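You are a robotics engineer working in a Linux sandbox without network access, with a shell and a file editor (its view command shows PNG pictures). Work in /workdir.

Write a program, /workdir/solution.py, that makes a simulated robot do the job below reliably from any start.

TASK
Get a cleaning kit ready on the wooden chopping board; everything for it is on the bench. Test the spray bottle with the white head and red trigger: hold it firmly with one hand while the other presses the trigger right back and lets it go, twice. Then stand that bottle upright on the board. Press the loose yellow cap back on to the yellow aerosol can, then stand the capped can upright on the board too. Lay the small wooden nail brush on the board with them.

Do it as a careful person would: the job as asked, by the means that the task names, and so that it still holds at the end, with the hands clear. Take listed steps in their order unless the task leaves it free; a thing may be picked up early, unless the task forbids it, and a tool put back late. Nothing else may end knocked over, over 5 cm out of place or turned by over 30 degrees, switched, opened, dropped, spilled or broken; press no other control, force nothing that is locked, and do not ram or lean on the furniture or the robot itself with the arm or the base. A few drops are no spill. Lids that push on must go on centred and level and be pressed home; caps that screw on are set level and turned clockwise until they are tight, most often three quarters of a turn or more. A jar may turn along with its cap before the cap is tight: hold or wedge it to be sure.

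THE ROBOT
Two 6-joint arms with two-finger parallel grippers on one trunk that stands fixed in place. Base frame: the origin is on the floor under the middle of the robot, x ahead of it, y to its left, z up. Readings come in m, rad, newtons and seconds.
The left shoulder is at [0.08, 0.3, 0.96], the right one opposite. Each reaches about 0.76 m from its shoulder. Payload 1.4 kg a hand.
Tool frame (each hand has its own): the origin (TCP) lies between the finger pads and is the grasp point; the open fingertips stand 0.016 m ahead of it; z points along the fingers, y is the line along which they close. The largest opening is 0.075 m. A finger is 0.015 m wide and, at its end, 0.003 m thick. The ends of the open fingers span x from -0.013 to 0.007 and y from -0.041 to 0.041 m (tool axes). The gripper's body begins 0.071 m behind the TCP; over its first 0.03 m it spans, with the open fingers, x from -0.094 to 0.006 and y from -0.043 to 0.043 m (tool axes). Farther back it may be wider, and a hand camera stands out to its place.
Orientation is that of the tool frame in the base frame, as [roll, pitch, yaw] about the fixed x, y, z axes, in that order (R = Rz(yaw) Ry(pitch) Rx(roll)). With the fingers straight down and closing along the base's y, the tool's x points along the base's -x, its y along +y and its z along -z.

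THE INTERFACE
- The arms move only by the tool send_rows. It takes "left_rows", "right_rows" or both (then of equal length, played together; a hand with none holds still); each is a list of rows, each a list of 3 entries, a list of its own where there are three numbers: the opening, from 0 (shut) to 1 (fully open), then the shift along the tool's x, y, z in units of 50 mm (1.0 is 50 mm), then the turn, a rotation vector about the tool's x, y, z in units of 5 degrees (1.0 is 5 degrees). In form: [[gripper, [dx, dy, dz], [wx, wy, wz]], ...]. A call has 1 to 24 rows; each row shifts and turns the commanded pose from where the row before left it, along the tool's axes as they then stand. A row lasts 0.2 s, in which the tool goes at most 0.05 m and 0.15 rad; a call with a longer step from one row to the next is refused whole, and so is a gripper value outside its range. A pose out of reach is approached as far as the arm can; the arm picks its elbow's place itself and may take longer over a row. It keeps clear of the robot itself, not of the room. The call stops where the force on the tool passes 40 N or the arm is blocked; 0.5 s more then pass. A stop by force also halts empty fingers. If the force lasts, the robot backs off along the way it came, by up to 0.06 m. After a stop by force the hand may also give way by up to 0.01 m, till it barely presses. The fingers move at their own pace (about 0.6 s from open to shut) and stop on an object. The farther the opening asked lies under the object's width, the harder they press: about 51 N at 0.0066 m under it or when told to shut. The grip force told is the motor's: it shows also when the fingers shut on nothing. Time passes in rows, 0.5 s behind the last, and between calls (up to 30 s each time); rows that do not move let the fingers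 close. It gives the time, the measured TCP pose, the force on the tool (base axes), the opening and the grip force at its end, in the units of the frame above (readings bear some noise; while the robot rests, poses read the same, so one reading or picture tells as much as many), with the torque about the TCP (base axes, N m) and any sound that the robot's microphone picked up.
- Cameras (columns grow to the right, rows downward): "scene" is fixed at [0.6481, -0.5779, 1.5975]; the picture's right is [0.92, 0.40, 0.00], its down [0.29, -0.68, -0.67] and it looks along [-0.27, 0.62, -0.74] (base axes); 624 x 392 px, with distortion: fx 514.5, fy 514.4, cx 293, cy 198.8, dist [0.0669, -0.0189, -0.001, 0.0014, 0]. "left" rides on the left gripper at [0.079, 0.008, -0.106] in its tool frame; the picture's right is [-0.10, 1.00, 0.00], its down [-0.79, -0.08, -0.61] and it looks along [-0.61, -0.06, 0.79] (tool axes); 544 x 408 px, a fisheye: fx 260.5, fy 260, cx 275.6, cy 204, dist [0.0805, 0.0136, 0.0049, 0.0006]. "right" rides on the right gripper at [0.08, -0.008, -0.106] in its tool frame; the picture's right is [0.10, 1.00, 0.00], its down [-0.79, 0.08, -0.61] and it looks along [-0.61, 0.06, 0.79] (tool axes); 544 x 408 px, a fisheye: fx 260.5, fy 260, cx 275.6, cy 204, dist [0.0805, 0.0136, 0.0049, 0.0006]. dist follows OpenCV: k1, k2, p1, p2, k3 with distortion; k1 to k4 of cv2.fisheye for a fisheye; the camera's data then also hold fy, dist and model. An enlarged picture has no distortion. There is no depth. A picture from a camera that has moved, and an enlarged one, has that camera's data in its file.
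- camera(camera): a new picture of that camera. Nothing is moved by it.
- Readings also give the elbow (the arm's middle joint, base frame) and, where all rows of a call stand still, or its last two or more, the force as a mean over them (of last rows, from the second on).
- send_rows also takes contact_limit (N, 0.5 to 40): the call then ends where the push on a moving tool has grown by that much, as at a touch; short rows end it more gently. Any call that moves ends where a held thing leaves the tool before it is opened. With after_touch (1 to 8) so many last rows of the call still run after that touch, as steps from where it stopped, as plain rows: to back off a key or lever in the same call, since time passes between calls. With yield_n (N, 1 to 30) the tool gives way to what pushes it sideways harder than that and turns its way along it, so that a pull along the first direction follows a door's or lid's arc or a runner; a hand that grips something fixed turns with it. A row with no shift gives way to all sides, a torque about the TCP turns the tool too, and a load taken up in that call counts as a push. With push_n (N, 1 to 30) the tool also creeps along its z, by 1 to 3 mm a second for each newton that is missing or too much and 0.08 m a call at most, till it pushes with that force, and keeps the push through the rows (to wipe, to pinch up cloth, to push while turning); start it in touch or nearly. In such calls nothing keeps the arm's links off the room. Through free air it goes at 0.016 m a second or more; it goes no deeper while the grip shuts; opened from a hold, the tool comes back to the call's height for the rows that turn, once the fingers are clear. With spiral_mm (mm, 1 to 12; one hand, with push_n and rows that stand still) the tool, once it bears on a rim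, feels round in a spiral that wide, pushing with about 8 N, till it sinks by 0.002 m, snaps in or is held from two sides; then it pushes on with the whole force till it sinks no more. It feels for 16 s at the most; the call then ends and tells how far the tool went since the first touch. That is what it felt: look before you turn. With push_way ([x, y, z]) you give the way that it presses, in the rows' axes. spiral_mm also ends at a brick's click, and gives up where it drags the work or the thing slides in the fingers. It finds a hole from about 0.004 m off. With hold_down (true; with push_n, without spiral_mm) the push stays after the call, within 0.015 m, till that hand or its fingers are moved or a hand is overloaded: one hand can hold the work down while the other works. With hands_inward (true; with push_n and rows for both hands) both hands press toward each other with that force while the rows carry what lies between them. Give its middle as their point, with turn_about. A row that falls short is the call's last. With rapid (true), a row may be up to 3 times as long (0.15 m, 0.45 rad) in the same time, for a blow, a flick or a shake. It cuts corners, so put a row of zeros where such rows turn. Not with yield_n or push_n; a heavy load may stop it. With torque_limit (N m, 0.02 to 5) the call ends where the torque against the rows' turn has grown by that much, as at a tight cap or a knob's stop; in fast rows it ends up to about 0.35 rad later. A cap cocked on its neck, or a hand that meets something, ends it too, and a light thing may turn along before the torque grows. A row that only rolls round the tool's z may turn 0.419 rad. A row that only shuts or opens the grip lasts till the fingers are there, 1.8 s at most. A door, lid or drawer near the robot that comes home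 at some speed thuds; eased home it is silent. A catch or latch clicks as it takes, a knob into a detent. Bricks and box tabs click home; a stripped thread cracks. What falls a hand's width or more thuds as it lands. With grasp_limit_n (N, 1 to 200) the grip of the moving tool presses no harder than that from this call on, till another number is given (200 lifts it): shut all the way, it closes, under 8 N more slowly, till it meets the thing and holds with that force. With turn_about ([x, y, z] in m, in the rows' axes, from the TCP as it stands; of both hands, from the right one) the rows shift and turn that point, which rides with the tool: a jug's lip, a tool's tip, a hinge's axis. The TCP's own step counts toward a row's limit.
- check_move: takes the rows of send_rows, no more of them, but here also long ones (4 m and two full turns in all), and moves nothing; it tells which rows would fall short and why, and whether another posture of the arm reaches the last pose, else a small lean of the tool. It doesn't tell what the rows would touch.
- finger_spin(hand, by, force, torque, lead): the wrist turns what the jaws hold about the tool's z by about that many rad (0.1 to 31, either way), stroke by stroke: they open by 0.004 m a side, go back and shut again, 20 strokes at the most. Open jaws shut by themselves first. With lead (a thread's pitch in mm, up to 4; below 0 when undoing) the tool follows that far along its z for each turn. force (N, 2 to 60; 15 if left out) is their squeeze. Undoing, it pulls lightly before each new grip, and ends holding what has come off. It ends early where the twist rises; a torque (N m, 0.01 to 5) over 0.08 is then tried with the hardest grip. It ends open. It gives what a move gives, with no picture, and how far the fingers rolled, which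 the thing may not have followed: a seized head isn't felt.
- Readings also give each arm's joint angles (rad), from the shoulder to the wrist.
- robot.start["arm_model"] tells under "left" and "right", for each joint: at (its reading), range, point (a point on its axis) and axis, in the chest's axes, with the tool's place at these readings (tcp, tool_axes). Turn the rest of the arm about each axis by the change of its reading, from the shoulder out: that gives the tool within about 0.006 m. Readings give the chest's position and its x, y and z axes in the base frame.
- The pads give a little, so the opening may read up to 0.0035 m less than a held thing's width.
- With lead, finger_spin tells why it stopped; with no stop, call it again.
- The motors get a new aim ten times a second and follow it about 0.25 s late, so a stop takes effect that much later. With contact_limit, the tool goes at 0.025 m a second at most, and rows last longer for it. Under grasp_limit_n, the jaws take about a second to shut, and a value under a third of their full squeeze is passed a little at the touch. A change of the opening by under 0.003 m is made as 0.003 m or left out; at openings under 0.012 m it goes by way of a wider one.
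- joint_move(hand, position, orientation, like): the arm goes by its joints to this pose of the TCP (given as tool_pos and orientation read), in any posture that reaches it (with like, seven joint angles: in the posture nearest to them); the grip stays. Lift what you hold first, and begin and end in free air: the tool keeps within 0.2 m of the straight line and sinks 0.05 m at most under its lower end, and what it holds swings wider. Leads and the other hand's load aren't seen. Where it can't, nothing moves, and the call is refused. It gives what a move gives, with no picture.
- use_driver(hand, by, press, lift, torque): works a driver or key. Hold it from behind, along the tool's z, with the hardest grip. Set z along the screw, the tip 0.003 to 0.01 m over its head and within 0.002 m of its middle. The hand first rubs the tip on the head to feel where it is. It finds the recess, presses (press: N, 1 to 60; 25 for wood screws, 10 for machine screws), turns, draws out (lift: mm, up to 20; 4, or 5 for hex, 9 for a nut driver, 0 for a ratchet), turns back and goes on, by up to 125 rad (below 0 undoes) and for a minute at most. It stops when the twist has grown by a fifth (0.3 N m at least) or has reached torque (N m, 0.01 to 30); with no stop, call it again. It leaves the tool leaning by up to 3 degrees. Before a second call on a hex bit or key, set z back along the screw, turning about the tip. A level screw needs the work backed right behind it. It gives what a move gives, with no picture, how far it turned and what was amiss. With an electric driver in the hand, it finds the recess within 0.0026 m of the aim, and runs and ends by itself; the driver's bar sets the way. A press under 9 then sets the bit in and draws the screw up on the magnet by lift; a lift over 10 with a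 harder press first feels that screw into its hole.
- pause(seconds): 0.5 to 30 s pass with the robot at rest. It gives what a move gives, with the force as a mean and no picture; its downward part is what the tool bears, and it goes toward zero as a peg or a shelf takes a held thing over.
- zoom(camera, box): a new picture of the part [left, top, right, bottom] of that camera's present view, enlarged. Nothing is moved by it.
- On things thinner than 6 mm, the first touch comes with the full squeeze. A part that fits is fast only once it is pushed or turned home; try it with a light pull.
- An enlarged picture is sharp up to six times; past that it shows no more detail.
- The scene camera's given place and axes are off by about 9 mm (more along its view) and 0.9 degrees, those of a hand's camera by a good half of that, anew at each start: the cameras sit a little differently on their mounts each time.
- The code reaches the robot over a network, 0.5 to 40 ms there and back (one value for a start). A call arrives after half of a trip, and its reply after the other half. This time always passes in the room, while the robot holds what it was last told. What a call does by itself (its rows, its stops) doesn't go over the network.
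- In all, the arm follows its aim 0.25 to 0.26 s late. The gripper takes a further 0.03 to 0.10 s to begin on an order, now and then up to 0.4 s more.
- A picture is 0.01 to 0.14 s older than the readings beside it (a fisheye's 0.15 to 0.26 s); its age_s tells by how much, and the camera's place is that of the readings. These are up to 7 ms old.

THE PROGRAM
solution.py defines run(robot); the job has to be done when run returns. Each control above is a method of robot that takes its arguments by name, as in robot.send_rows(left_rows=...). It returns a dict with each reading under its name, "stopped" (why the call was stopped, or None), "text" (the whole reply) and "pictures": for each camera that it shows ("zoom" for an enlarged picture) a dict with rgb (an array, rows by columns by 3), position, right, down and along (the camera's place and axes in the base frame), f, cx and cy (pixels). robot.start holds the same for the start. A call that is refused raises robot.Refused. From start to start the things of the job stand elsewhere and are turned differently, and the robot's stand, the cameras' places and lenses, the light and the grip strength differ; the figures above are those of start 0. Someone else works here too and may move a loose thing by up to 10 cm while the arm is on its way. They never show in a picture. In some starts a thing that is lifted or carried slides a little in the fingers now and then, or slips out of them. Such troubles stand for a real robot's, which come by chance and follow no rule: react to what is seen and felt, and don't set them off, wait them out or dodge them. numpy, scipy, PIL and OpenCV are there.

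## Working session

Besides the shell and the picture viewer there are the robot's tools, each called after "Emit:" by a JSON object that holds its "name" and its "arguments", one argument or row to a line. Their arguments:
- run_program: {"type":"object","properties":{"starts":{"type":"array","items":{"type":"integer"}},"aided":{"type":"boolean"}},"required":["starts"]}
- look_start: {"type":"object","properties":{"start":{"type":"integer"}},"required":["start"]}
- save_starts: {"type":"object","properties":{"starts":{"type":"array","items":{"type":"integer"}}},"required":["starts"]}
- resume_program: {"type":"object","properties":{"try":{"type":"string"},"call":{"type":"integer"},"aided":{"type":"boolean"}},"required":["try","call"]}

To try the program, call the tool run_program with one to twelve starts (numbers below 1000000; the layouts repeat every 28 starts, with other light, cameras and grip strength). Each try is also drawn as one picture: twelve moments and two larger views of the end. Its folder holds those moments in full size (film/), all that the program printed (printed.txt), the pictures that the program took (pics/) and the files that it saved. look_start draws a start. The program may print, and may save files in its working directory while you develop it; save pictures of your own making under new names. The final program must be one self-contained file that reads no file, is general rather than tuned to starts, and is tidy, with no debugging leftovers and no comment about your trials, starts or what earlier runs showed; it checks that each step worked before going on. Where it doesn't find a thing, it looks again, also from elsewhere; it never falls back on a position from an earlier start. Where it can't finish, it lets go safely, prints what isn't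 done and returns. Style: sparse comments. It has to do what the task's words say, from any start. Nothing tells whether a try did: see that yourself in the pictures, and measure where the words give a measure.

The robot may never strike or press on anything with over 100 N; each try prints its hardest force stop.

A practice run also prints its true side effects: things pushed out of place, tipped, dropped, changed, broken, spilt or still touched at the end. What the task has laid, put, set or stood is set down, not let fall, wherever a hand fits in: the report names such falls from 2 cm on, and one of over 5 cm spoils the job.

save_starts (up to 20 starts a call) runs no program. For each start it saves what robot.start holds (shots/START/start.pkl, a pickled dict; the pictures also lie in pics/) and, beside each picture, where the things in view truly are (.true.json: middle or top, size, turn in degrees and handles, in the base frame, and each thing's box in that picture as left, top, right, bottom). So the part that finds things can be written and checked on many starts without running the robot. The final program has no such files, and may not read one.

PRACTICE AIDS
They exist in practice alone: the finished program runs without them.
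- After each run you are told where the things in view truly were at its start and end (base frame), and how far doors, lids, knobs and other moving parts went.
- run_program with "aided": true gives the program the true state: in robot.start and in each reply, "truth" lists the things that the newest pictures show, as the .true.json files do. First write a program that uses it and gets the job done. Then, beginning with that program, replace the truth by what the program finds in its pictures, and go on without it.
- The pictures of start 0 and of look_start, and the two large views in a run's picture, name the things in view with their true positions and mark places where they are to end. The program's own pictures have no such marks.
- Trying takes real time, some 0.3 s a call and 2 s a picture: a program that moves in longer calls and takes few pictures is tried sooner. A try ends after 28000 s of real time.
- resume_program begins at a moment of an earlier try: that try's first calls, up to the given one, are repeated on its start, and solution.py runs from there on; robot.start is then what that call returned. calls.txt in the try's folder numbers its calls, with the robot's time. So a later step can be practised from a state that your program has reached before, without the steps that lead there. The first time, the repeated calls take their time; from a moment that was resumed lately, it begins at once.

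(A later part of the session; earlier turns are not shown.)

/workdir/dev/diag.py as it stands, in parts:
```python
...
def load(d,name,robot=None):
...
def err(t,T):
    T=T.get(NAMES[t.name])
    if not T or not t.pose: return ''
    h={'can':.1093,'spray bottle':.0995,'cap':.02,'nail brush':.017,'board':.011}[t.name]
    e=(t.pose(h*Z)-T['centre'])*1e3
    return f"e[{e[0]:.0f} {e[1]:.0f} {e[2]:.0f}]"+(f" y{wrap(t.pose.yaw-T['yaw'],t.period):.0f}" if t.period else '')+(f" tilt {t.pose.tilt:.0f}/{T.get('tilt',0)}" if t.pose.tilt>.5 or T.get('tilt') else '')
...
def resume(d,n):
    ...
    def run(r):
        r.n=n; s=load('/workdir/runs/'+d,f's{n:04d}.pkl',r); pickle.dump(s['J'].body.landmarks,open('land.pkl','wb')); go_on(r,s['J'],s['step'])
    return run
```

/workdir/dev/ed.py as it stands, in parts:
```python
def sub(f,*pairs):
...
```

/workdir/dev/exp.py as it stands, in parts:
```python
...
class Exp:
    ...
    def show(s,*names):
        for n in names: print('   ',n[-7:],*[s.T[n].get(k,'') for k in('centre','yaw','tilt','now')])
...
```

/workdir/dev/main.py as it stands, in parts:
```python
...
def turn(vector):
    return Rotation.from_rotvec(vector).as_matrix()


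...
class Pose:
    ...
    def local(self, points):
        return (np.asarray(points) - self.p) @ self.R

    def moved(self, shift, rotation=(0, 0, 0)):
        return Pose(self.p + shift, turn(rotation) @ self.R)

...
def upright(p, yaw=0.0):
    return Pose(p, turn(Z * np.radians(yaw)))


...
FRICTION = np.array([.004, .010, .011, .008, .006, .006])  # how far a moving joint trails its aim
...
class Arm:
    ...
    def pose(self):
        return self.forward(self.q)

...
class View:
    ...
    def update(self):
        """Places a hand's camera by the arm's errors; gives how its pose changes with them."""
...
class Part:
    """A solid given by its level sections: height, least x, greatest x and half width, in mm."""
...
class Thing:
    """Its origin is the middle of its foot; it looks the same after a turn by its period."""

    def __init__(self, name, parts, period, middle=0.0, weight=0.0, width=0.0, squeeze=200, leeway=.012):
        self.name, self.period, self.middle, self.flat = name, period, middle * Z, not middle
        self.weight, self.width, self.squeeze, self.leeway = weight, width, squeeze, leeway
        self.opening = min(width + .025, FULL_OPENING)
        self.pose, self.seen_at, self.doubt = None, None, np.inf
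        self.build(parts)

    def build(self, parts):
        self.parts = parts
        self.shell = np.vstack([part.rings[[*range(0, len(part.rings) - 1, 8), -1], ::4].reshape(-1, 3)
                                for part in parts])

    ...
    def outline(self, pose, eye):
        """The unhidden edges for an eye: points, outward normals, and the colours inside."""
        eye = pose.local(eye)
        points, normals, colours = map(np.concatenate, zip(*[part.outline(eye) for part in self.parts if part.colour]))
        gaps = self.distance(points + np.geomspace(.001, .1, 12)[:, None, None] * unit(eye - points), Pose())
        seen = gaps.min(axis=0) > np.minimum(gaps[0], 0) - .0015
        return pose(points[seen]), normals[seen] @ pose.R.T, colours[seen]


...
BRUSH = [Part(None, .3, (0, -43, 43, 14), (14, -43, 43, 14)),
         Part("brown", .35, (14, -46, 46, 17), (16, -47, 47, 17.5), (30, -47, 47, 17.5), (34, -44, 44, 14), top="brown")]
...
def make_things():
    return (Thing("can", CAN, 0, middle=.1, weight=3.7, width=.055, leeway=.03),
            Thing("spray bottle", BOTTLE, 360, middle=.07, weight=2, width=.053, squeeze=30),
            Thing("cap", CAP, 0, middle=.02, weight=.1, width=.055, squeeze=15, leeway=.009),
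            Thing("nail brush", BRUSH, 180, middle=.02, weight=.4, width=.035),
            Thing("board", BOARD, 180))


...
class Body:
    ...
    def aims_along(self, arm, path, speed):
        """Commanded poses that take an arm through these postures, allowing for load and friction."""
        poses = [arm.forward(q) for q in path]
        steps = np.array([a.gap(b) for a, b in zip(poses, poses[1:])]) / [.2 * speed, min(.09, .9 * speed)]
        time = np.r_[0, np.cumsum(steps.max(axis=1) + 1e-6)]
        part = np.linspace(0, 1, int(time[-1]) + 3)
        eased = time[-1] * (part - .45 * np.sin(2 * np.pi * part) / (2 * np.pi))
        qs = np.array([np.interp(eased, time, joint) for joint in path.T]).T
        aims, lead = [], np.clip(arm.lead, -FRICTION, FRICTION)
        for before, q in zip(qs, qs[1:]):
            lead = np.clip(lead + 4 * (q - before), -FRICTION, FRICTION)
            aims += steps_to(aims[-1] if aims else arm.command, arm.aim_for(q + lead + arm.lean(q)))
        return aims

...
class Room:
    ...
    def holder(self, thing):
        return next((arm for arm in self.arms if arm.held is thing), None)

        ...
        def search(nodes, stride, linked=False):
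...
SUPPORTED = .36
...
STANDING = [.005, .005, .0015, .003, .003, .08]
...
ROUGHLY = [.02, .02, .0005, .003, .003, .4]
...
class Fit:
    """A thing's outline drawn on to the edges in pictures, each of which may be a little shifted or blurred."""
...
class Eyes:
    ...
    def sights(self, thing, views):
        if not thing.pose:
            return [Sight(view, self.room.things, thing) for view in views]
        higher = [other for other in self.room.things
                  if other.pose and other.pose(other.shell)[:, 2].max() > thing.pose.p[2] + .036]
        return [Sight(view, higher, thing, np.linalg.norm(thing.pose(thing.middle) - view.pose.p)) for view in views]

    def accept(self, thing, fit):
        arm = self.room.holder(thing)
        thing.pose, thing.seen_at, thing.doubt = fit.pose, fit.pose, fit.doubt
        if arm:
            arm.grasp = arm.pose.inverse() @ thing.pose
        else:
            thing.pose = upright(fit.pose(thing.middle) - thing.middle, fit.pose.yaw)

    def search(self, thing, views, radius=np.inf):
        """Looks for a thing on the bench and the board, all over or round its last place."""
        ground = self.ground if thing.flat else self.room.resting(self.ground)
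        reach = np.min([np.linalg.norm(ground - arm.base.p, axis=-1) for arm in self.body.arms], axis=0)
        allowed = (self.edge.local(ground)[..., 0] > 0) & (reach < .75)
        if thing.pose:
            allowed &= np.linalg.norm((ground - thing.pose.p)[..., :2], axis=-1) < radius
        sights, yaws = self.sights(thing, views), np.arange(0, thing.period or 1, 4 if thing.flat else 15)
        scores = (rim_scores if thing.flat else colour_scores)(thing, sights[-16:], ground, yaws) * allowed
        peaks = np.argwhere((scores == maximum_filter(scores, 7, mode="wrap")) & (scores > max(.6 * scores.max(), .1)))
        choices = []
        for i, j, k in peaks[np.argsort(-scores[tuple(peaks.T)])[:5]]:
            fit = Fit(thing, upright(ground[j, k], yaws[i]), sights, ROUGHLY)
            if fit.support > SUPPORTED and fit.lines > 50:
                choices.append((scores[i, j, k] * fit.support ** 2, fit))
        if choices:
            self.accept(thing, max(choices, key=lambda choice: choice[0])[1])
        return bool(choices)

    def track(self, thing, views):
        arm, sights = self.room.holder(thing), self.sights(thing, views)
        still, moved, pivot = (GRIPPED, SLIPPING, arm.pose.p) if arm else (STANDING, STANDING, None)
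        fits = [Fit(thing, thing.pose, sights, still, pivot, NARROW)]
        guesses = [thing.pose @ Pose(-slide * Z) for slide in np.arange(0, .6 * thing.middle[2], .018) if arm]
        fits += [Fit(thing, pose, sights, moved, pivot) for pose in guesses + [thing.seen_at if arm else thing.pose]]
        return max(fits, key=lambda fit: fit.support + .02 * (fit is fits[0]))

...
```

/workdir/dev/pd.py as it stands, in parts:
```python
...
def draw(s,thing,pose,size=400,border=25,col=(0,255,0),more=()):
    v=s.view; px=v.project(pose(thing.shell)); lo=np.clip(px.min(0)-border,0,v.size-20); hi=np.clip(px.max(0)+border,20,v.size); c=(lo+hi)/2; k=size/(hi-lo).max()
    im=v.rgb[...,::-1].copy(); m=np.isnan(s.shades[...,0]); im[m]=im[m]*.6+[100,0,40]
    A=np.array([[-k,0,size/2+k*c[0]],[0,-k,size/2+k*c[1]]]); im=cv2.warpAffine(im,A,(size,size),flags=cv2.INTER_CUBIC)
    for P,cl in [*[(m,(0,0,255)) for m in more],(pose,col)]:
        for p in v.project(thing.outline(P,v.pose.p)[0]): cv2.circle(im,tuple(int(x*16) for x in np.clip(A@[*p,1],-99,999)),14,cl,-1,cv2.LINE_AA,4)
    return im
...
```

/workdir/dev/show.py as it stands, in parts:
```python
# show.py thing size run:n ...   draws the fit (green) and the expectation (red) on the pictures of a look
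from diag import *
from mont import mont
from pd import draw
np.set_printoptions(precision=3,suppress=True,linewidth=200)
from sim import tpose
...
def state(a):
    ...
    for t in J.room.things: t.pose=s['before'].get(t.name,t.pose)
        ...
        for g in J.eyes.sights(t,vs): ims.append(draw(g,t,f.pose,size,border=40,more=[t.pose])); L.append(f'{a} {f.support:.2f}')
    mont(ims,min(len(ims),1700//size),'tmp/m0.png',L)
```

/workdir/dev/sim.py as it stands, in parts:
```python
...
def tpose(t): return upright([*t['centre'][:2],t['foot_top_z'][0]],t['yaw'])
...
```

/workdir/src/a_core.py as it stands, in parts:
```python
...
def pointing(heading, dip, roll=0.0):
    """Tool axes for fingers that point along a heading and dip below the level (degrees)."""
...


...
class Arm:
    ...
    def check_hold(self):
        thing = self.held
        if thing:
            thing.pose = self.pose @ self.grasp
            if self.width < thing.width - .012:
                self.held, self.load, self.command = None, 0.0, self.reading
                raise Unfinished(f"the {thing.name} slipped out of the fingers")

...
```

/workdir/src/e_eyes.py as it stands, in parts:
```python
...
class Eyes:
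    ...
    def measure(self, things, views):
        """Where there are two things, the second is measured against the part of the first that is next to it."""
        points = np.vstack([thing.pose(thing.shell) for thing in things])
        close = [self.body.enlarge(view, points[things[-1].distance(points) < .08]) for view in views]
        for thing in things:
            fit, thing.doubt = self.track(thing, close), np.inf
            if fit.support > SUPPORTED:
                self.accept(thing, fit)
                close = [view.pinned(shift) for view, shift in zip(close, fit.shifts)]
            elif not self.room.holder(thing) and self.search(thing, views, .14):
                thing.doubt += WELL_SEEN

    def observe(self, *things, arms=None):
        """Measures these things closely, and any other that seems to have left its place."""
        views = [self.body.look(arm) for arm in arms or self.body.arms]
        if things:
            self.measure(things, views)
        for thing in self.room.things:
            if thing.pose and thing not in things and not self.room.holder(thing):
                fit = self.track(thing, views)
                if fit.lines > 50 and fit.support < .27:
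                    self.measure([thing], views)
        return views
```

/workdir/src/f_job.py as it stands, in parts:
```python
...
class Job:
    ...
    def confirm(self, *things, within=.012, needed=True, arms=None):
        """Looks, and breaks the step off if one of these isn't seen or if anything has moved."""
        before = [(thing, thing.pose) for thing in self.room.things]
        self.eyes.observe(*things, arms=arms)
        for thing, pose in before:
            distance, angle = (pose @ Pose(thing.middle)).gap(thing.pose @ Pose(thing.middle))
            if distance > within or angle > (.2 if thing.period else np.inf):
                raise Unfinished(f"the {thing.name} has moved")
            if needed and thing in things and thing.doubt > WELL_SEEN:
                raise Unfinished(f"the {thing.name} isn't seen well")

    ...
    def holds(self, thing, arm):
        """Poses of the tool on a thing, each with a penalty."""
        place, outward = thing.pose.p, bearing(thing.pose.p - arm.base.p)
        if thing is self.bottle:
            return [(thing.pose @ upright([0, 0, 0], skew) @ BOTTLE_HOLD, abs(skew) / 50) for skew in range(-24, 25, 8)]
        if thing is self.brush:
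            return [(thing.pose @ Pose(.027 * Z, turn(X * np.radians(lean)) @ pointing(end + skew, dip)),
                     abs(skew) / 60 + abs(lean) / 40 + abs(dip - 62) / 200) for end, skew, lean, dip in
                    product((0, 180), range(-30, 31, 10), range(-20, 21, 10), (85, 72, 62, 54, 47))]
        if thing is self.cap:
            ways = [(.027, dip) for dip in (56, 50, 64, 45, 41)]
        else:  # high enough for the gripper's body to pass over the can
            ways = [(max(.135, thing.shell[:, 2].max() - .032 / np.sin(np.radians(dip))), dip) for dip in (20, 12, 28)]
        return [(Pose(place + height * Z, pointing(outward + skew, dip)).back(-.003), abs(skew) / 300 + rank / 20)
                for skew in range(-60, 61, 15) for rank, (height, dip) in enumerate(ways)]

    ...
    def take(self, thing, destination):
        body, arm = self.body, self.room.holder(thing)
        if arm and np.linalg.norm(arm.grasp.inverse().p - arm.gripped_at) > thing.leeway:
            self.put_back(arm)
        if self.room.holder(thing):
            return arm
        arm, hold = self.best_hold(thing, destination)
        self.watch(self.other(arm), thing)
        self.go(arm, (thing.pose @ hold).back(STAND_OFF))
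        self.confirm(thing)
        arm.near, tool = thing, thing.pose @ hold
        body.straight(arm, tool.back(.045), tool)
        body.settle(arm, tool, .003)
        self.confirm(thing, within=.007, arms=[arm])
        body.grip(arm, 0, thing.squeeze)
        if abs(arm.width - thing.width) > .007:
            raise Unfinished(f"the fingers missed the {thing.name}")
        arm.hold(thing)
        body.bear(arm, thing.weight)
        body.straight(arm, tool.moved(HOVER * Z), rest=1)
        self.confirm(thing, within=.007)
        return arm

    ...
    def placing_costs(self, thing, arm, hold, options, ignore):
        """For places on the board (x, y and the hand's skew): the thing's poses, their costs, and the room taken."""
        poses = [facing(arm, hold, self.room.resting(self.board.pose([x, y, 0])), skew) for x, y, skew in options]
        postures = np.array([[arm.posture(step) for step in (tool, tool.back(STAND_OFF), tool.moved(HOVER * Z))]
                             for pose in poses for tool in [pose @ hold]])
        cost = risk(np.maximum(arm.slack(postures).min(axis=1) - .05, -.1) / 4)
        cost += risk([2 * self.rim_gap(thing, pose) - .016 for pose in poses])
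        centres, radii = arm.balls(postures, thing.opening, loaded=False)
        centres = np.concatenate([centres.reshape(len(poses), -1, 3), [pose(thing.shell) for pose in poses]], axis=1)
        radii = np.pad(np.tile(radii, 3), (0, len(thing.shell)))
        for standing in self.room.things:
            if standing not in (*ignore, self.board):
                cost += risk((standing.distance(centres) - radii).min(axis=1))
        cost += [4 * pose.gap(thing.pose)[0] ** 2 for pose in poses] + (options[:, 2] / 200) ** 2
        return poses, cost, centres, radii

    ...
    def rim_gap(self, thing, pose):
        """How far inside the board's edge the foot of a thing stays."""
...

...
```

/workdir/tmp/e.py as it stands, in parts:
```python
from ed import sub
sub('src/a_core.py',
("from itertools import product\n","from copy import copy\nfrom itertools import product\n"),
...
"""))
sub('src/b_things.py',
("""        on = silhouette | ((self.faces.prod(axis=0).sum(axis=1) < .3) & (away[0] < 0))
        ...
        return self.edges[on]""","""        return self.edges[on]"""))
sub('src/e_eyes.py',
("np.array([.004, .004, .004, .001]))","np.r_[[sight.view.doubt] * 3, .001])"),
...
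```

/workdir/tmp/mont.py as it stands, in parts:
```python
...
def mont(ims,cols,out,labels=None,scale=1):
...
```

```bash
cd /workdir && cat > tmp/e1.py <<'E'
from ed import sub
sub('src/c_motion.py',('''        for before, q in zip(qs, qs[1:]):
            lead = np.clip(lead + 4 * (q - before)''','''        take_up = np.minimum(.5 * np.ptp(qs, axis=0) / FRICTION, 4)
        for before, q in zip(qs, qs[1:]):
            lead = np.clip(lead + take_up * (q - before)'''))
sub('src/b_things.py',
('squeeze=200, leeway=.012):','squeeze=200, leeway=.012, sides=1):'),
('''        self.build(parts)

''','''        self.lies = [Pose(self.middle, turn(X * np.pi / 2 * side)) @ Pose(-self.middle) for side in range(sides)]
        self.lie = self.lies[0]
        self.build(parts)

'''),
('''        eye = pose.local(eye)
''','''        pose = pose @ self.lie
        eye = pose.local(eye)
'''),
('BRUSH, 180, middle=.02, weight=.4, width=.035)','BRUSH, 180, middle=.0175, weight=.4, width=.035, sides=4)'),
('it looks the same after a turn by its period.','it looks the same after a turn by its period, and may lie on several sides.'))
sub('src/e_eyes.py',
(('        choices = []\n        for i, j, k in peaks','    def track'),
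'''        choices = [(0, thing.lie, None)]
        for (i, j, k), thing.lie in product(peaks[np.argsort(-scores[tuple(peaks.T)])[:5]], thing.lies):
            fit = Fit(thing, upright(ground[j, k], yaws[i]), sights, ROUGHLY)
            if fit.support > SUPPORTED and fit.lines > 50:
                choices.append((scores[i, j, k] * fit.support ** 2, thing.lie, fit))
        _, thing.lie, fit = max(choices, key=lambda choice: choice[0])
        if fit:
            self.accept(thing, fit)
        return bool(fit)

'''))
E
dev/py tmp/e1.py; cat >> dev/show.py <<'E'
def fresh(J):
    for t,n in zip((J.can,J.bottle,J.cap,J.brush,J.board),make_things()):
        for k in('lies','middle','leeway','squeeze'): setattr(t,k,getattr(n,k))
        if not hasattr(t,'lie'): t.lie=n.lie
        if not hasattr(t,'seen_at'): t.seen_at=t.pose
E
cat > tmp/t2.py <<'E'
from show import *
import main
ims=[];L=[]
for a in ('92:241','92:267','92:271','92:276'):
    s,J=state(a); fresh(J); t=J.brush; F=main.Fit; log=[]
    class G(F):
        def __init__(q,*a,**k): F.__init__(q,*a,**k); log.append(f'{q.support:.2f}/{q.lines}')
    main.Fit=G; J.eyes.search(t,s['views'],.14); main.Fit=F; print(a,log,t.lies.index(t.lie),err(t,s['T']),t.doubt)
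    for g in J.eyes.sights(t,s['views']): ims.append(draw(g,t,t.pose,300,border=40)); L.append(a)
f=J.eyes.track(t,s['close']); t.pose=f.pose; print(f.support,err(t,s['T']))
for g in J.eyes.sights(t,s['close']): ims.append(draw(g,t,t.pose,300,border=40)); L.append(a)
mont(ims,5,'tmp/m0.png',L)
E
dev/py tmp/t2.py
```

```text
92:241 ['0.87/129', '0.41/124', '0.45/150', '0.31/140'] 0 e[2 -3 -3] y-0 0.0016876414529335612
92:267 ['0.42/125', '0.33/113', '0.07/124', '0.22/120', '0.39/46', '0.41/53', '0.15/56', '0.22/40', '0.41/32', '0.21/15', '0.49/34', '0.43/30'] 0 e[-3 -7 -4] y-3 tilt 0/90 0.002458577615106045
92:271 ['0.33/125', '0.39/115', '0.45/111', '0.26/121', '0.27/44', '0.13/78', '0.12/55', '0.10/83', '0.26/35', '-0.05/15', '0.43/37', '0.41/31'] 2 e[2 5 -4] y-2 tilt 0/90 0.002119709127178782
92:276 ['0.52/125', '0.23/124', '0.20/109', '0.27/133', '0.56/38', '0.46/27', '0.24/37', '0.32/31'] 0 e[-8 -10 -4] y-1 tilt 0/90 0.002205103708944585
0.245717460961459 e[-6 -8 -3] y-1 tilt 0/90
```

View /workdir/tmp/m0.png

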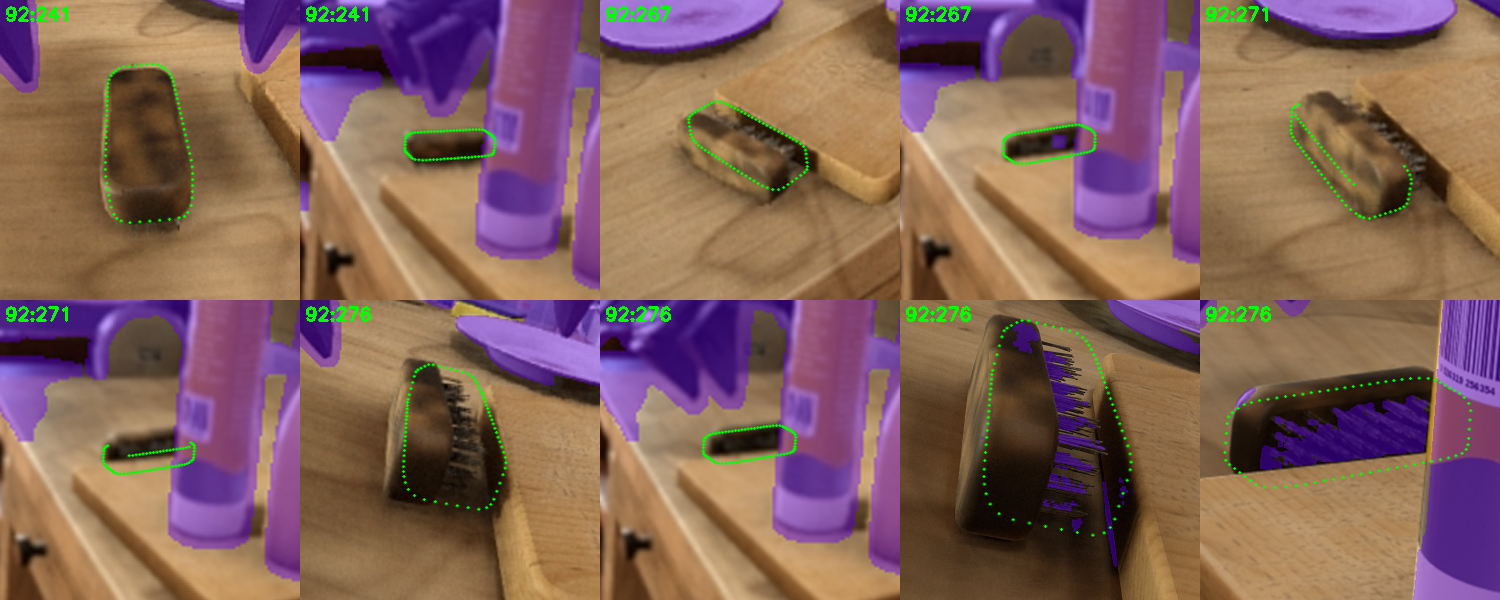

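```bash
cd /workdir && cat > tmp/t2.py <<'E'
from show import *
import main
ims=[];L=[]
for a in ('92:276','92:282'):
    s,J=state(a); fresh(J); t=J.brush; T=tpose(s['T']['nail brush']).moved([.001,-.001,-.002])
    for col in ('brown','any'):
        t.parts[1].colour=t.parts[1].top='brown'; t.pose=T; sights=J.eyes.sights(t,s['close']); t.parts[1].colour=t.parts[1].top=col
        out=[]
        for i,t.lie in enumerate(t.lies):
            fs=[Fit(t,T@Pose(d*Y),sights,STANDING) for d in (-.01,0,.01)]; out.append([f'{f.support:.2f}@{1e3*T.local(f.pose.p)[1]:.0f}' for f in fs])
            if i==3:
                for g in sights: ims.append(draw(g,t,fs[1].pose,400,border=40,more=[T])); L.append(a+col)
        print(a,col,out)
mont(ims,4,'tmp/m0.png',L)
E
dev/py tmp/t2.py
```

```text
92:276 brown [['0.26@-6', '0.25@-5', '0.09@3'], ['0.12@-8', '0.08@6', '0.57@12'], ['0.14@-7', '0.16@2', '0.09@3'], ['0.28@-6', '0.23@-2', '0.23@1']]
92:276 any [['0.25@-5', '0.42@2', '0.37@3'], ['0.14@-6', '0.15@4', '0.50@13'], ['0.09@-5', '0.20@0', '0.08@1'], ['0.13@-5', '0.45@1', '0.39@2']]
92:282 brown [['0.22@-5', '0.29@8', '0.46@10'], ['0.31@-7', '0.04@-4', '0.57@12'], ['0.06@1', '0.16@4', '0.18@7'], ['0.53@-0', '0.62@2', '0.50@4']]
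92:282 any [['0.22@-4', '0.29@5', '0.46@9'], ['0.12@-7', '0.13@-4', '0.47@12'], ['0.05@-11', '0.15@2', '0.13@7'], ['-0.09@-5', '0.53@1', '0.41@3']]
```

View /workdir/tmp/m0.png

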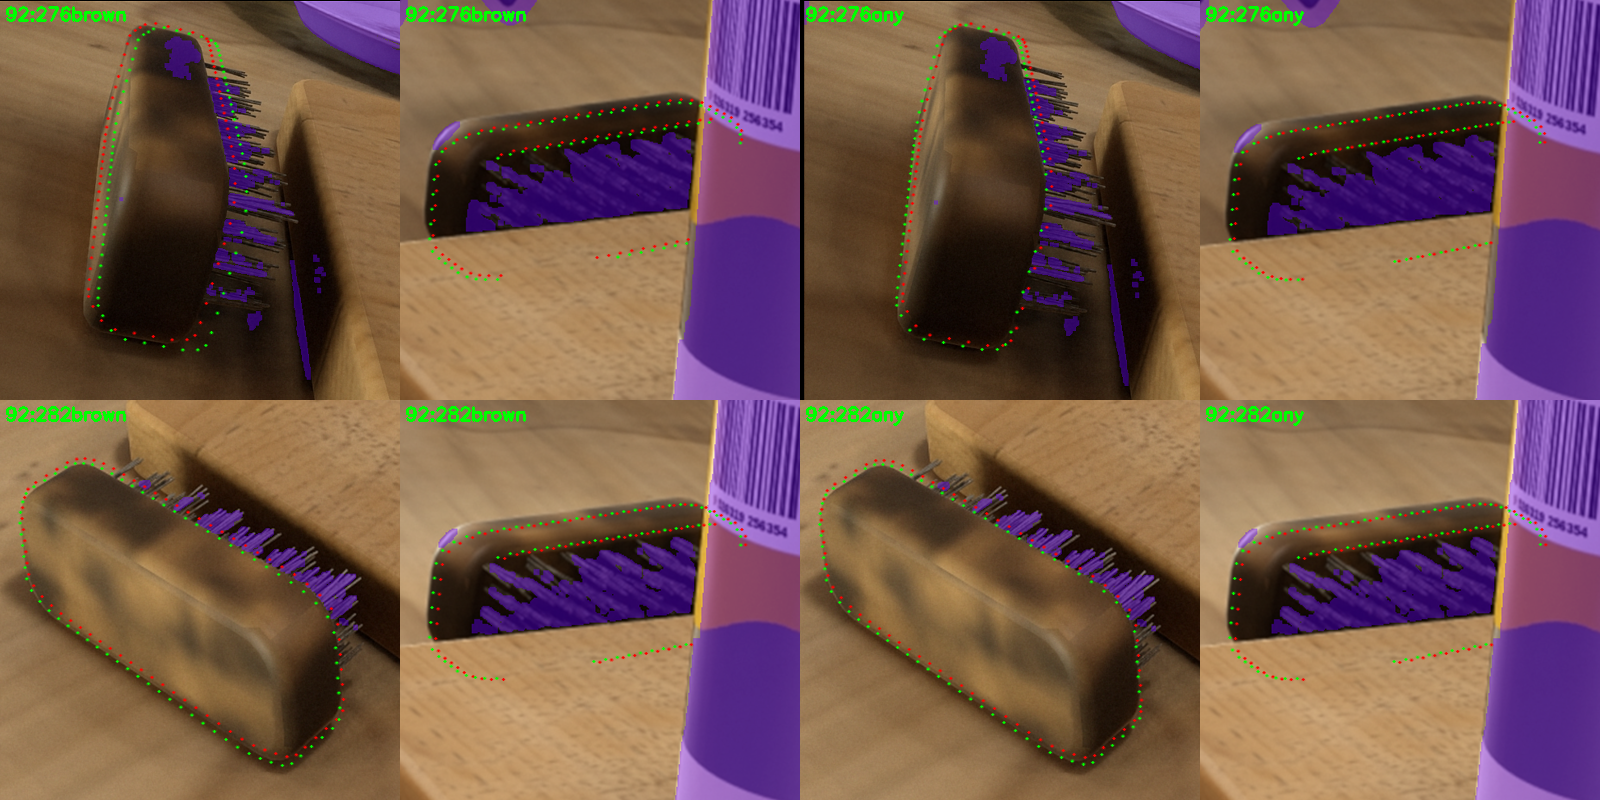

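```bash
cd /workdir && grep -E "slipped out|\* s[-0-9.]* n[0-9]* d[a-z0-9.]* m[1-9][0-9]" runs/01[2-9]*/out.txt runs/02*/out.txt | cut -c6-150; ls -d runs/01[2-9]* runs/02* | wc -l
cat > tmp/t2.py <<'E'
from show import *
import main
ims=[];L=[]
for parts in (BRUSH,[Part("brown",.35,(2,-46,46,16),(33,-46,46,16),top="brown")],[Part("brown",.35,(8,-46,46,14),(34,-46,46,14),top="brown")]):
  for a in ('92:241','92:267','92:271','92:276','92:282'):
    s,J=state(a); fresh(J); t=J.brush; t.lies=t.lies[:1]; t.build(parts); F=main.Fit; log=[]
    class G(F):
        def __init__(q,*a,**k): F.__init__(q,*a,**k); f=sys._getframe(1).f_locals; log.append(f"{f['scores'][f['i'],f['j'],f['k']]:.2f}/{q.support:.2f}/{q.lines}")
    main.Fit=G; main.SUPPORTED=.2; J.eyes.search(t,s['views'],.14); main.Fit=F; print(a,log,err(t,s['T']))
E
dev/py tmp/t2.py
```

```text
012_start28/out.txt:    raise Unfinished(f"the {thing.name} slipped out of the fingers")
012_start28/out.txt:main.Unfinished: the nail brush slipped out of the fingers
012_start29/out.txt:    raise Unfinished(f"the {thing.name} slipped out of the fingers")
012_start29/out.txt:main.Unfinished: the spray bottle slipped out of the fingers
012_start30/out.txt:    raise Unfinished(f"the {thing.name} slipped out of the fingers")
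012_start30/out.txt:main.Unfinished: the spray bottle slipped out of the fingers
012_start35/out.txt:    raise Unfinished(f"the {thing.name} slipped out of the fingers")
012_start35/out.txt:main.Unfinished: the spray bottle slipped out of the fingers
018_start67/out.txt:  117 set_down<put_on_board: | SPRAY BOTTLE* s0.71 n511 d1.5 m10 e[2 0 -2] y1 tilt 11/11  (can 0.46/207 cap 0.72/84 ush 0.66/
018_start69/out.txt:  81 take<test_bottle: | SPRAY BOTTLE* s0.47 n513 d1.7 m18 e[6 2 -3] y0 tilt 11/14  (can 0.50/62 cap 0.62/45 ush 0.00/0 ard 0
021_start72/out.txt:  212 look_for_missing<recover: | CAN* s0.43 n220 d2.2 m25 e[3 1 33] tilt 1/1  (tle 0.61/227 ush 0.00/0 ard 0.00/0)
021_start72/out.txt:  220 go<set_down<put_on_board: | CAN* s0.82 n217 d1.9 m32 e[2 3 1]  (tle 0.62/558 ush 0.82/74 ard 0.85/208)
021_start77/out.txt:Trying again: the nail brush slipped out of the fingers.
022_start109/out.txt:  54 go<set_down<make_way<test_bottle: | CAN* s0.63 n214 d1.8 m52 e[1 1 -3] tilt 7/7  (tle 0.67/382 cap 0.06/2 ush 0.00/0 ar
022_start109/out.txt:Trying again: the can slipped out of the fingers.
023_start84/out.txt:  49 take<make_way<test_bottle: | CAN* s0.46 n212 d2.0 m57 e[6 -0 -0] tilt 2/1  (tle 0.66/405 cap 0.00/0 ush 0.52/17 ard 0.67
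023_start92/out.txt:Trying again: the nail brush slipped out of the fingers.
66
92:241 ['0.26/0.87/129'] e[2 -3 -3] y-0
92:267 ['0.28/0.42/125', '0.28/0.39/46', '0.21/0.41/32'] e[-3 -7 -4] y-3 tilt 0/90
92:271 ['0.26/0.33/125', '0.26/0.27/44', '0.19/0.26/35'] e[-4 -6 -4] y-2 tilt 0/90
92:276 ['0.26/0.52/125', '0.23/0.56/38'] e[-8 -10 -4] y-1 tilt 0/90
92:282 ['0.28/0.38/123', '0.21/0.26/48'] e[-3 -7 -4] y-2 tilt 0/90
92:241 ['0.20/0.51/162', '0.17/0.33/198', '0.13/0.12/119'] e[3 -3 -3] y0
92:267 ['0.27/0.18/66', '0.22/0.35/31', '0.17/0.01/162'] e[11 -65 18] y-13 tilt 0/90
92:271 ['0.17/0.02/103', '0.16/0.02/149', '0.11/0.10/98'] e[-3 -7 -4] y-3 tilt 0/90
92:276 ['0.28/0.06/91', '0.20/0.05/184', '0.19/0.28/54', '0.17/0.40/154'] e[3 3 -4] y-8 tilt 0/90
92:282 ['0.17/0.07/135'] e[-8 -10 -4] y-1 tilt 0/90
92:241 ['0.20/0.47/156', '0.18/0.16/183'] e[3 -3 -3] y1
92:267 ['0.27/0.20/73', '0.27/0.46/31', '0.20/0.29/161'] e[-3 -7 -4] y-1 tilt 0/90
92:271 ['0.19/0.20/159', '0.18/0.10/98', '0.17/0.02/135'] e[7 -2 -4] y-3 tilt 0/90
92:276 ['0.27/0.14/125', '0.24/0.29/48', '0.23/0.36/166', '0.20/-0.06/190', '0.19/0.32/32'] e[-4 -1 -4] y-1 tilt 0/90
92:282 ['0.20/0.20/162', '0.16/0.15/76', '0.15/0.10/132'] e[-8 -10 -4] y-1 tilt 0/90
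```

```bash
cd /workdir && cat > dev/slips.py <<'E'
# finds moves of held things relative to the hand, from the truth in the logs
import sys,pickle,numpy as np,os
from scipy.spatial.transform import Rotation as Ro
W={'wood polish can':.055,'citrus spray bottle':.053,'can cap':.056,'nail brush':.035}
tot={}
for d in sys.argv[1:]:
    if not os.path.exists(d+'/log.pkl'): continue
    log=pickle.load(open(d+'/log.pkl','rb')); T={}; held={}; out=[]
    for n,k,a,r in log:
        seen={t['name']:t for t in r.get('truth',[])}; T.update(seen)
        if k=='send_rows': R=r
        if n<34: continue
        for h in('left','right'):
            p=np.array(R[h+'_tool_pos']); M=Ro.from_euler('xyz',R[h+'_orientation']).as_matrix(); w=R[h+'_gripper_width']
            if k=='send_rows' and h+'_rows' in a:
                o=a[h+'_rows'][-1][0]
                if o>0: held.pop(h,None)
                elif 'grasp_limit_n' in a and w>.02 and 'click' not in r['text']:
                    nm={15:'can cap',30:'citrus spray bottle'}.get(a['grasp_limit_n'],'nail brush' if w<.045 else 'wood polish can')
                    if nm in T: held[h]=[nm,(T[nm]['centre']-p)@M,T[nm]['centre'][2],r['t']]; tot[nm]=tot.get(nm,0)+1
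            if h in held:
                nm,rel,z0,t0=held[h]
                if nm in seen or w<.01:
                    e=((T[nm]['centre']-p)@M-rel)@M.T
                    if np.linalg.norm(e)>.007 or w<.01:
                        out.append(f"{nm[-6:]}@{n} +{R['t']-t0:.0f}s {(e*1e3).round().astype(int)} w{w*1e3:.0f} h{1e3*(T[nm]['centre'][2]-z0):.0f} tilt{T[nm].get('tilt')}"); held[h][1]=(T[nm]['centre']-p)@M
                        if w<.01: held.pop(h)
    if out: print(d[5:],' | '.join(out[:4]))
print(tot)
E
dev/py dev/slips.py runs/012* runs/017* runs/018* runs/021* runs/022* runs/023*
```

```text
012_start28 sh can@49 +6s [ 1  1 -8] w55 h18 tilt2 | sh can@73 +3s [  2   1 -30] w51 h0 tilt0 | sh can@77 +7s [-259 -235  -26] w51 h0 tilt0 | sh can@100 +36s [ 325 -358    3] w50 h0 tilt0
012_start29 sh can@73 +2s [ -4  -2 -43] w11 h0 tilt0
012_start30 sh can@74 +3s [ -5  -2 -38] w0 h0 tilt0
012_start31 sh can@77 +3s [  1   2 -28] w51 h0 tilt0 | sh can@81 +6s [-202 -118  -29] w51 h0 tilt0 | sh can@104 +35s [ -39 -161   -1] w51 h0 tilt0 | sh can@108 +38s [-2 -2 29] w51 h0 tilt0
012_start33 sh can@49 +7s [ 0 10  0] w55 h29 tilt1 | sh can@74 +3s [ -2   0 -29] w51 h0 tilt0 | sh can@78 +7s [-127 -273  -39] w51 h0 tilt0 | sh can@102 +35s [ 205 -150    8] w51 h0 tilt0
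012_start34 sh can@73 +3s [  0   0 -29] w50 h0 tilt0 | sh can@77 +7s [-335 -248  -30] w50 h0 tilt0 | sh can@100 +34s [ 99 -63   5] w50 h0 tilt0 | sh can@104 +36s [-4 -2 23] w50 h0 tilt0
012_start35 sh can@76 +3s [ -2   0 -39] w36 h0 tilt0
012_start36 sh can@72 +3s [  2  -1 -29] w51 h0 tilt0 | sh can@76 +7s [-300 -226  -29] w51 h0 tilt0 | sh can@101 +37s [ 289 -222    2] w51 h0 tilt0 | sh can@105 +39s [ 0 -2 29] w51 h0 tilt0
012_start37 sh can@49 +7s [ 2  8 -1] w55 h22 tilt2 | sh can@72 +3s [  3   2 -27] w51 h0 tilt0 | sh can@76 +7s [-238 -213  -41] w51 h0 tilt0 | sh can@98 +36s [ 294 -273    4] w50 h0 tilt0
012_start38 sh can@76 +3s [  3   1 -30] w52 h0 tilt0 | sh can@80 +6s [-244 -154  -23] w52 h0 tilt0 | sh can@107 +38s [-159 -114   -5] w52 h0 tilt0 | sh can@111 +39s [-5  0 28] w52 h0 tilt0
012_start40 sh can@72 +3s [  3  -1 -28] w51 h0 tilt0 | sh can@76 +7s [-205 -243  -24] w51 h0 tilt0 | sh can@101 +36s [   4 -135   -2] w51 h0 tilt0 | sh can@105 +37s [ 1 -1 30] w51 h0 tilt0
012_start42 sh can@76 +3s [  3   0 -28] w50 h0 tilt0 | sh can@80 +7s [-384 -228  -32] w50 h0 tilt0 | sh can@102 +35s [ 316 -267    8] w50 h0 tilt0 | sh can@106 +36s [ 1 -3 29] w50 h0 tilt0
017_start56 sh can@58 +11s [-2  0 -9] w55 h0 tilt1
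017_start57 bottle@86 +7s [ 0 10 -6] w53 h48 tilt1 | sh can@215 +18s [-2  6 -4] w55 h21 tilt0
018_start59 sh can@219 +16s [ 0  4 -6] w55 h21 tilt0
018_start60 sh can@50 +6s [-2  8 -1] w55 h32 tilt0 | bottle@108 +36s [ 2 -8 -4] w52 h39 tilt3 | an cap@149 +10s [1 9 0] w55 h251 tilt0 | sh can@205 +12s [  4 -12  -2] w55 h37 tilt2
018_start61 sh can@54 +9s [ 0 11  0] w55 h23 tilt1 | bottle@82 +7s [9 4 2] w52 h45 tilt0
018_start64 bottle@96 +6s [ 2  9 -3] w52 h48 tilt1
018_start65 sh can@54 +9s [ 2  8 -2] w55 h19 tilt1 | sh can@209 +12s [ 1 -7  0] w55 h14 tilt2
018_start67 bottle@118 +45s [-4  2 -6] w52 h22 tilt1
018_start69 sh can@54 +9s [ 0  5 -9] w55 h12 tilt1 | bottle@78 +3s [  0   1 -18] w49 h8 tilt13 | bottle@132 +41s [ 2 -8 -2] w52 h42 tilt2 | sh can@225 +16s [ 2 -5 -5] w55 h41 tilt1
021_start70 bottle@87 +8s [-5 -8 -2] w52 h49 tilt1 | bottle@113 +41s [13 -4 -2] w52 h46 tilt1 | sh can@211 +12s [-5 -4 -3] w55 h40 tilt4
021_start71 sh can@58 +11s [-2 -7 -1] w55 h25 tilt1 | bottle@90 +8s [-3  7 -2] w52 h40 tilt1 | an cap@171 +16s [-2 -7 -2] w55 h219 tilt1 | sh can@227 +16s [-5  9  0] w55 h64 tilt1
021_start72 sh can@51 +6s [-1 -5 -6] w55 h67 tilt1 | sh can@59 +11s [-3 -8  0] w55 h15 tilt1 | bottle@87 +6s [ 0  9 -2] w52 h50 tilt0 | bottle@117 +40s [ 0  8 -6] w52 h43 tilt3
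021_start73 bottle@91 +9s [-5 -2 -4] w52 h48 tilt4
021_start75 sh can@221 +16s [ 6  1 -4] w55 h46 tilt1
021_start76 sh can@54 +9s [ 1  9 -1] w55 h32 tilt1 | bottle@86 +8s [ 1 -7  6] w52 h49 tilt1 | bottle@112 +39s [  5  -3 -10] w52 h37 tilt2 | an cap@154 +12s [1 8 0] w55 h252 tilt0
021_start77 bottle@86 +6s [-3  6 -3] w53 h49 tilt1 | sh can@218 +15s [-5  6 -3] w56 h46 tilt0 |  brush@256 +7s [  4  29 -41] w0 h0 tilt0
021_start79 bottle@86 +8s [ 3 10 -4] w52 h49 tilt1 | bottle@109 +40s [-11  -1   3] w52 h45 tilt1 | sh can@251 +17s [-2  6 -4] w55 h23 tilt0
022_start101 sh can@272 +16s [-1  1 -8] w55 h39 tilt1
022_start104 sh can@54 +8s [ 1 10 -1] w55 h21 tilt1 | bottle@101 +6s [ 0 -7 -3] w53 h18 tilt9 | bottle@105 +10s [-2 -6  6] w53 h56 tilt1
022_start109 sh can@51 +6s [ -7  10 -50] w56 h3 tilt7 | sh can@55 +11s [ -9 -60 -55] w0 h0 tilt0 | sh can@117 +24s [-1 -6 -5] w55 h1 tilt1 | bottle@174 +41s [-4  6 -4] w52 h23 tilt1
022_start85 sh can@243 +20s [-3  7 -3] w55 h22 tilt0
022_start88 sh can@50 +6s [-1  7 -2] w55 h21 tilt1 | bottle@94 +9s [ -2 -14   2] w52 h53 tilt1
022_start89 sh can@54 +9s [ 1 10 -2] w55 h23 tilt1
023_start102 sh can@211 +14s [ 4 -4 -4] w55 h49 tilt1
023_start104 sh can@54 +8s [ 0  8 -7] w55 h17 tilt0 | bottle@91 +9s [  3 -11   0] w53 h54 tilt1 | an cap@157 +12s [1 8 0] w55 h252 tilt1 | sh can@209 +9s [ 1 -7 -3] w55 h27 tilt1
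023_start82 bottle@87 +9s [ -3 -11  -1] w53 h55 tilt1
023_start84 sh can@46 +3s [-13  -4 -58] w54 h0 tilt1 | sh can@68 +6s [-1  1 -7] w55 h14 tilt0
023_start88 sh can@54 +8s [ 1  9 -1] w55 h17 tilt1 | bottle@91 +9s [ -2 -11   3] w52 h54 tilt1 | bottle@116 +39s [ 9 -4 -7] w52 h34 tilt3 | an cap@161 +12s [1 8 1] w55 h249 tilt0
023_start89 sh can@54 +9s [ 0 11  0] w55 h23 tilt0 | bottle@86 +9s [11  1 -1] w52 h53 tilt1 | sh can@203 +9s [ 2 -7 -2] w55 h19 tilt1 | sh can@216 +18s [ 3 -6  1] w55 h22 tilt0
023_start92 sh can@46 +2s [-1  1 -8] w55 h10 tilt1 | bottle@86 +6s [ 2  7 -3] w52 h41 tilt2 |  brush@257 +7s [ -8  64 -51] w0 h1 tilt90
{'wood polish can': 115, 'can cap': 46, 'nail brush': 39, 'citrus spray bottle': 43}
```

```bash
cd /workdir && cat > tmp/e1.py <<'E'
from ed import sub
sub('src/b_things.py',
('leeway=.012, sides=1):','leeway=.012, tumble=0.0):'),
(('        self.lies = ','        self.build(parts)\n\n'),'        self.tumble, self.blur = tumble, 0.0  # once dropped, it may lie on any side and is placed only roughly\n'),
('        pose = pose @ self.lie\n',''),
('middle=.0175, weight=.4, width=.035, sides=4)','middle=.02, weight=.4, width=.035, tumble=.012)'),
(', and may lie on several sides.','.'))
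sub('src/e_eyes.py',
(('        choices = [(0, thing.lie','    def track'),
'''        choices = []
        for i, j, k in peaks[np.argsort(-scores[tuple(peaks.T)])[:5]]:
            fit = Fit(thing, upright(ground[j, k], yaws[i]), sights, ROUGHLY)
            if fit.support > SUPPORTED - 10 * thing.blur and fit.lines > 50:
                choices.append((scores[i, j, k] * fit.support ** 2 * min(fit.lines, 120), fit))
        if choices:
            self.accept(thing, max(choices, key=lambda choice: choice[0])[1])
        return bool(choices)

'''),
('''            if fit.support > SUPPORTED:
                self.accept''','''            if thing.blur:
                thing.doubt = 0.0 if self.room.holder(thing) or self.search(thing, views, .14) else np.inf
            elif fit.support > SUPPORTED:
                self.accept'''),
('if thing.pose and thing not in things and not self.room.holder(thing):','if thing.pose and not (thing in things or thing.blur or self.room.holder(thing)):'))
sub('src/a_core.py',('self.held, self.load, self.command = None, 0.0, self.reading','self.held, self.load, self.command, thing.blur = None, 0.0, self.reading, thing.tumble'))
sub('src/f_job.py',
('if distance > within or angle > (.2 if thing.period else np.inf):','if distance > within + thing.blur or thing.period and angle > .2 + 10 * thing.blur:'),
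('''        self.confirm(thing, within=.007, arms=[arm])
''','''        if not thing.blur:
            self.confirm(thing, within=.007, arms=[arm])
'''),
('2 * self.rim_gap(thing, pose) - .016','2 * self.rim_gap(thing, pose) - .016 - thing.blur'),
(('            return [(thing.pose @ Pose(.027 * Z','        if thing is self.cap'),
'''            return [(thing.pose @ Pose((.027 + higher) * Z, turn(X * np.radians(lean)) @ pointing(end + skew, dip)),
                     abs(skew) / 60 + abs(lean) / 40 + abs(dip - 62) / 200 + 100 * higher)
                    for end, skew, lean, dip, higher in product((0, 180), range(-30, 31, 10), range(-20, 21, 10),
                                                                (85, 72, 62, 54, 47), (0, .008, .016))]
'''))
sub('dev/show.py',("('lies','middle','leeway','squeeze')","('tumble','middle','leeway','squeeze')"),("if not hasattr(t,'lie'): t.lie=n.lie","if not hasattr(t,'blur'): t.blur=0"))
sub('dev/diag.py',("pickle.dump(s['J'].body.landmarks,open('land.pkl','wb')); go_on","__import__('show').fresh(s['J']); pickle.dump(s['J'].body.landmarks,open('land.pkl','wb')); go_on"))
E
dev/py tmp/e1.py; dev/py -c "import main"; printf "import sys; sys.path.insert(0,'/workdir/dev')\nimport diag\nrun=diag.resume('023_start92',256)\n" > solution.py
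```

```text
(no output)
```

Emit:
{"name": "resume_program", "arguments": {
  "try": "023_start92",
  "call": 256,
  "aided": true
}}

```text
start 92: the program ran to its end; ended at 286 s after 66 calls; force stops 0; side effects: none; picture: runs/024_start92/film.png
truly, at the start (base frame, m): citrus spray bottle middle [0.614, -0.146, 0.961], turned 1.0 degrees; citrus spray trigger middle [0.598, -0.147, 1.059], turned to -0.0 degrees (shut 0.0, open 19.0); board top [0.57, 0.134, 0.883], turned -83.0 degrees; wood polish can middle [0.559, -0.067, 0.97], turned 164.0 degrees; nail brush middle [0.563, 0.335, 0.878], turned 3.0 degrees; can cap middle [0.53, -0.228, 0.881], turned -89.0 degrees; wooden board middle [0.57, 0.134, 0.872], turned -83.0 degrees; bench left drawer middle [0.639, 0.33, 0.736], slid to 0.0 (shut 0.0, open 0.32); wooden spoon middle [0.607, -0.546, 0.869], turned -89.0 degrees; spray head middle [0.625, -0.146, 0.991], turned 1.0 degrees; bench middle drawer middle [0.65, -0.12, 0.736], slid to 0.0 (shut 0.0, open 0.32); wood polish button middle [0.559, -0.067, 1.089], slid to -0.0 (shut 0.0, open 0.003); bench right drawer middle [0.661, -0.57, 0.736], slid to 0.0 (shut 0.0, open 0.32); lot card middle [0.798, -0.377, 0.861], turned -100.0 degrees; dinner plate middle [0.819, 0.209, 0.873], turned -89.0 degrees
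truly, at the end (base frame, m): citrus spray bottle middle [0.599, 0.056, 0.983], turned 24.0 degrees; citrus spray trigger middle [0.584, 0.049, 1.081], turned to -0.0 degrees (shut 0.0, open 19.0); board top [0.57, 0.134, 0.883], turned -83.0 degrees; wood polish can middle [0.539, 0.114, 0.992], turned 163.0 degrees; nail brush middle [0.575, 0.223, 0.901], turned 1.0 degrees; can cap middle [0.539, 0.114, 1.106], turned -86.0 degrees; spray head middle [0.61, 0.06, 1.013], turned 24.0 degrees; wooden board middle [0.57, 0.134, 0.872], turned -83.0 degrees
truly, parts that move: citrus spray trigger turns from 0 (shut) to 19 (open) degrees: -0 at the start, -0 to 19 on the way, -0 at the end; bench left drawer slides from 0 (shut) to 320 (open) mm: 0 at the start, 0 to 0 on the way, 0 at the end; bench middle drawer slides from 0 (shut) to 320 (open) mm: 0 at the start, 0 to 0 on the way, 0 at the end; wood polish button slides from 0 (shut) to 3 (open) mm: -0 at the start, -0 to -0 on the way, -0 at the end; bench right drawer slides from 0 (shut) to 320 (open) mm: 0 at the start, 0 to 0 on the way, 0 at the end
 the kit with the hands clear 316 281.9
  322 check_kit: | BOARD s0.66 n321 d1.9 m2 e[-1 1 -2] y0  (can 0.53/489 tle 0.51/324)
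DONE 322 285.3
real 87
```

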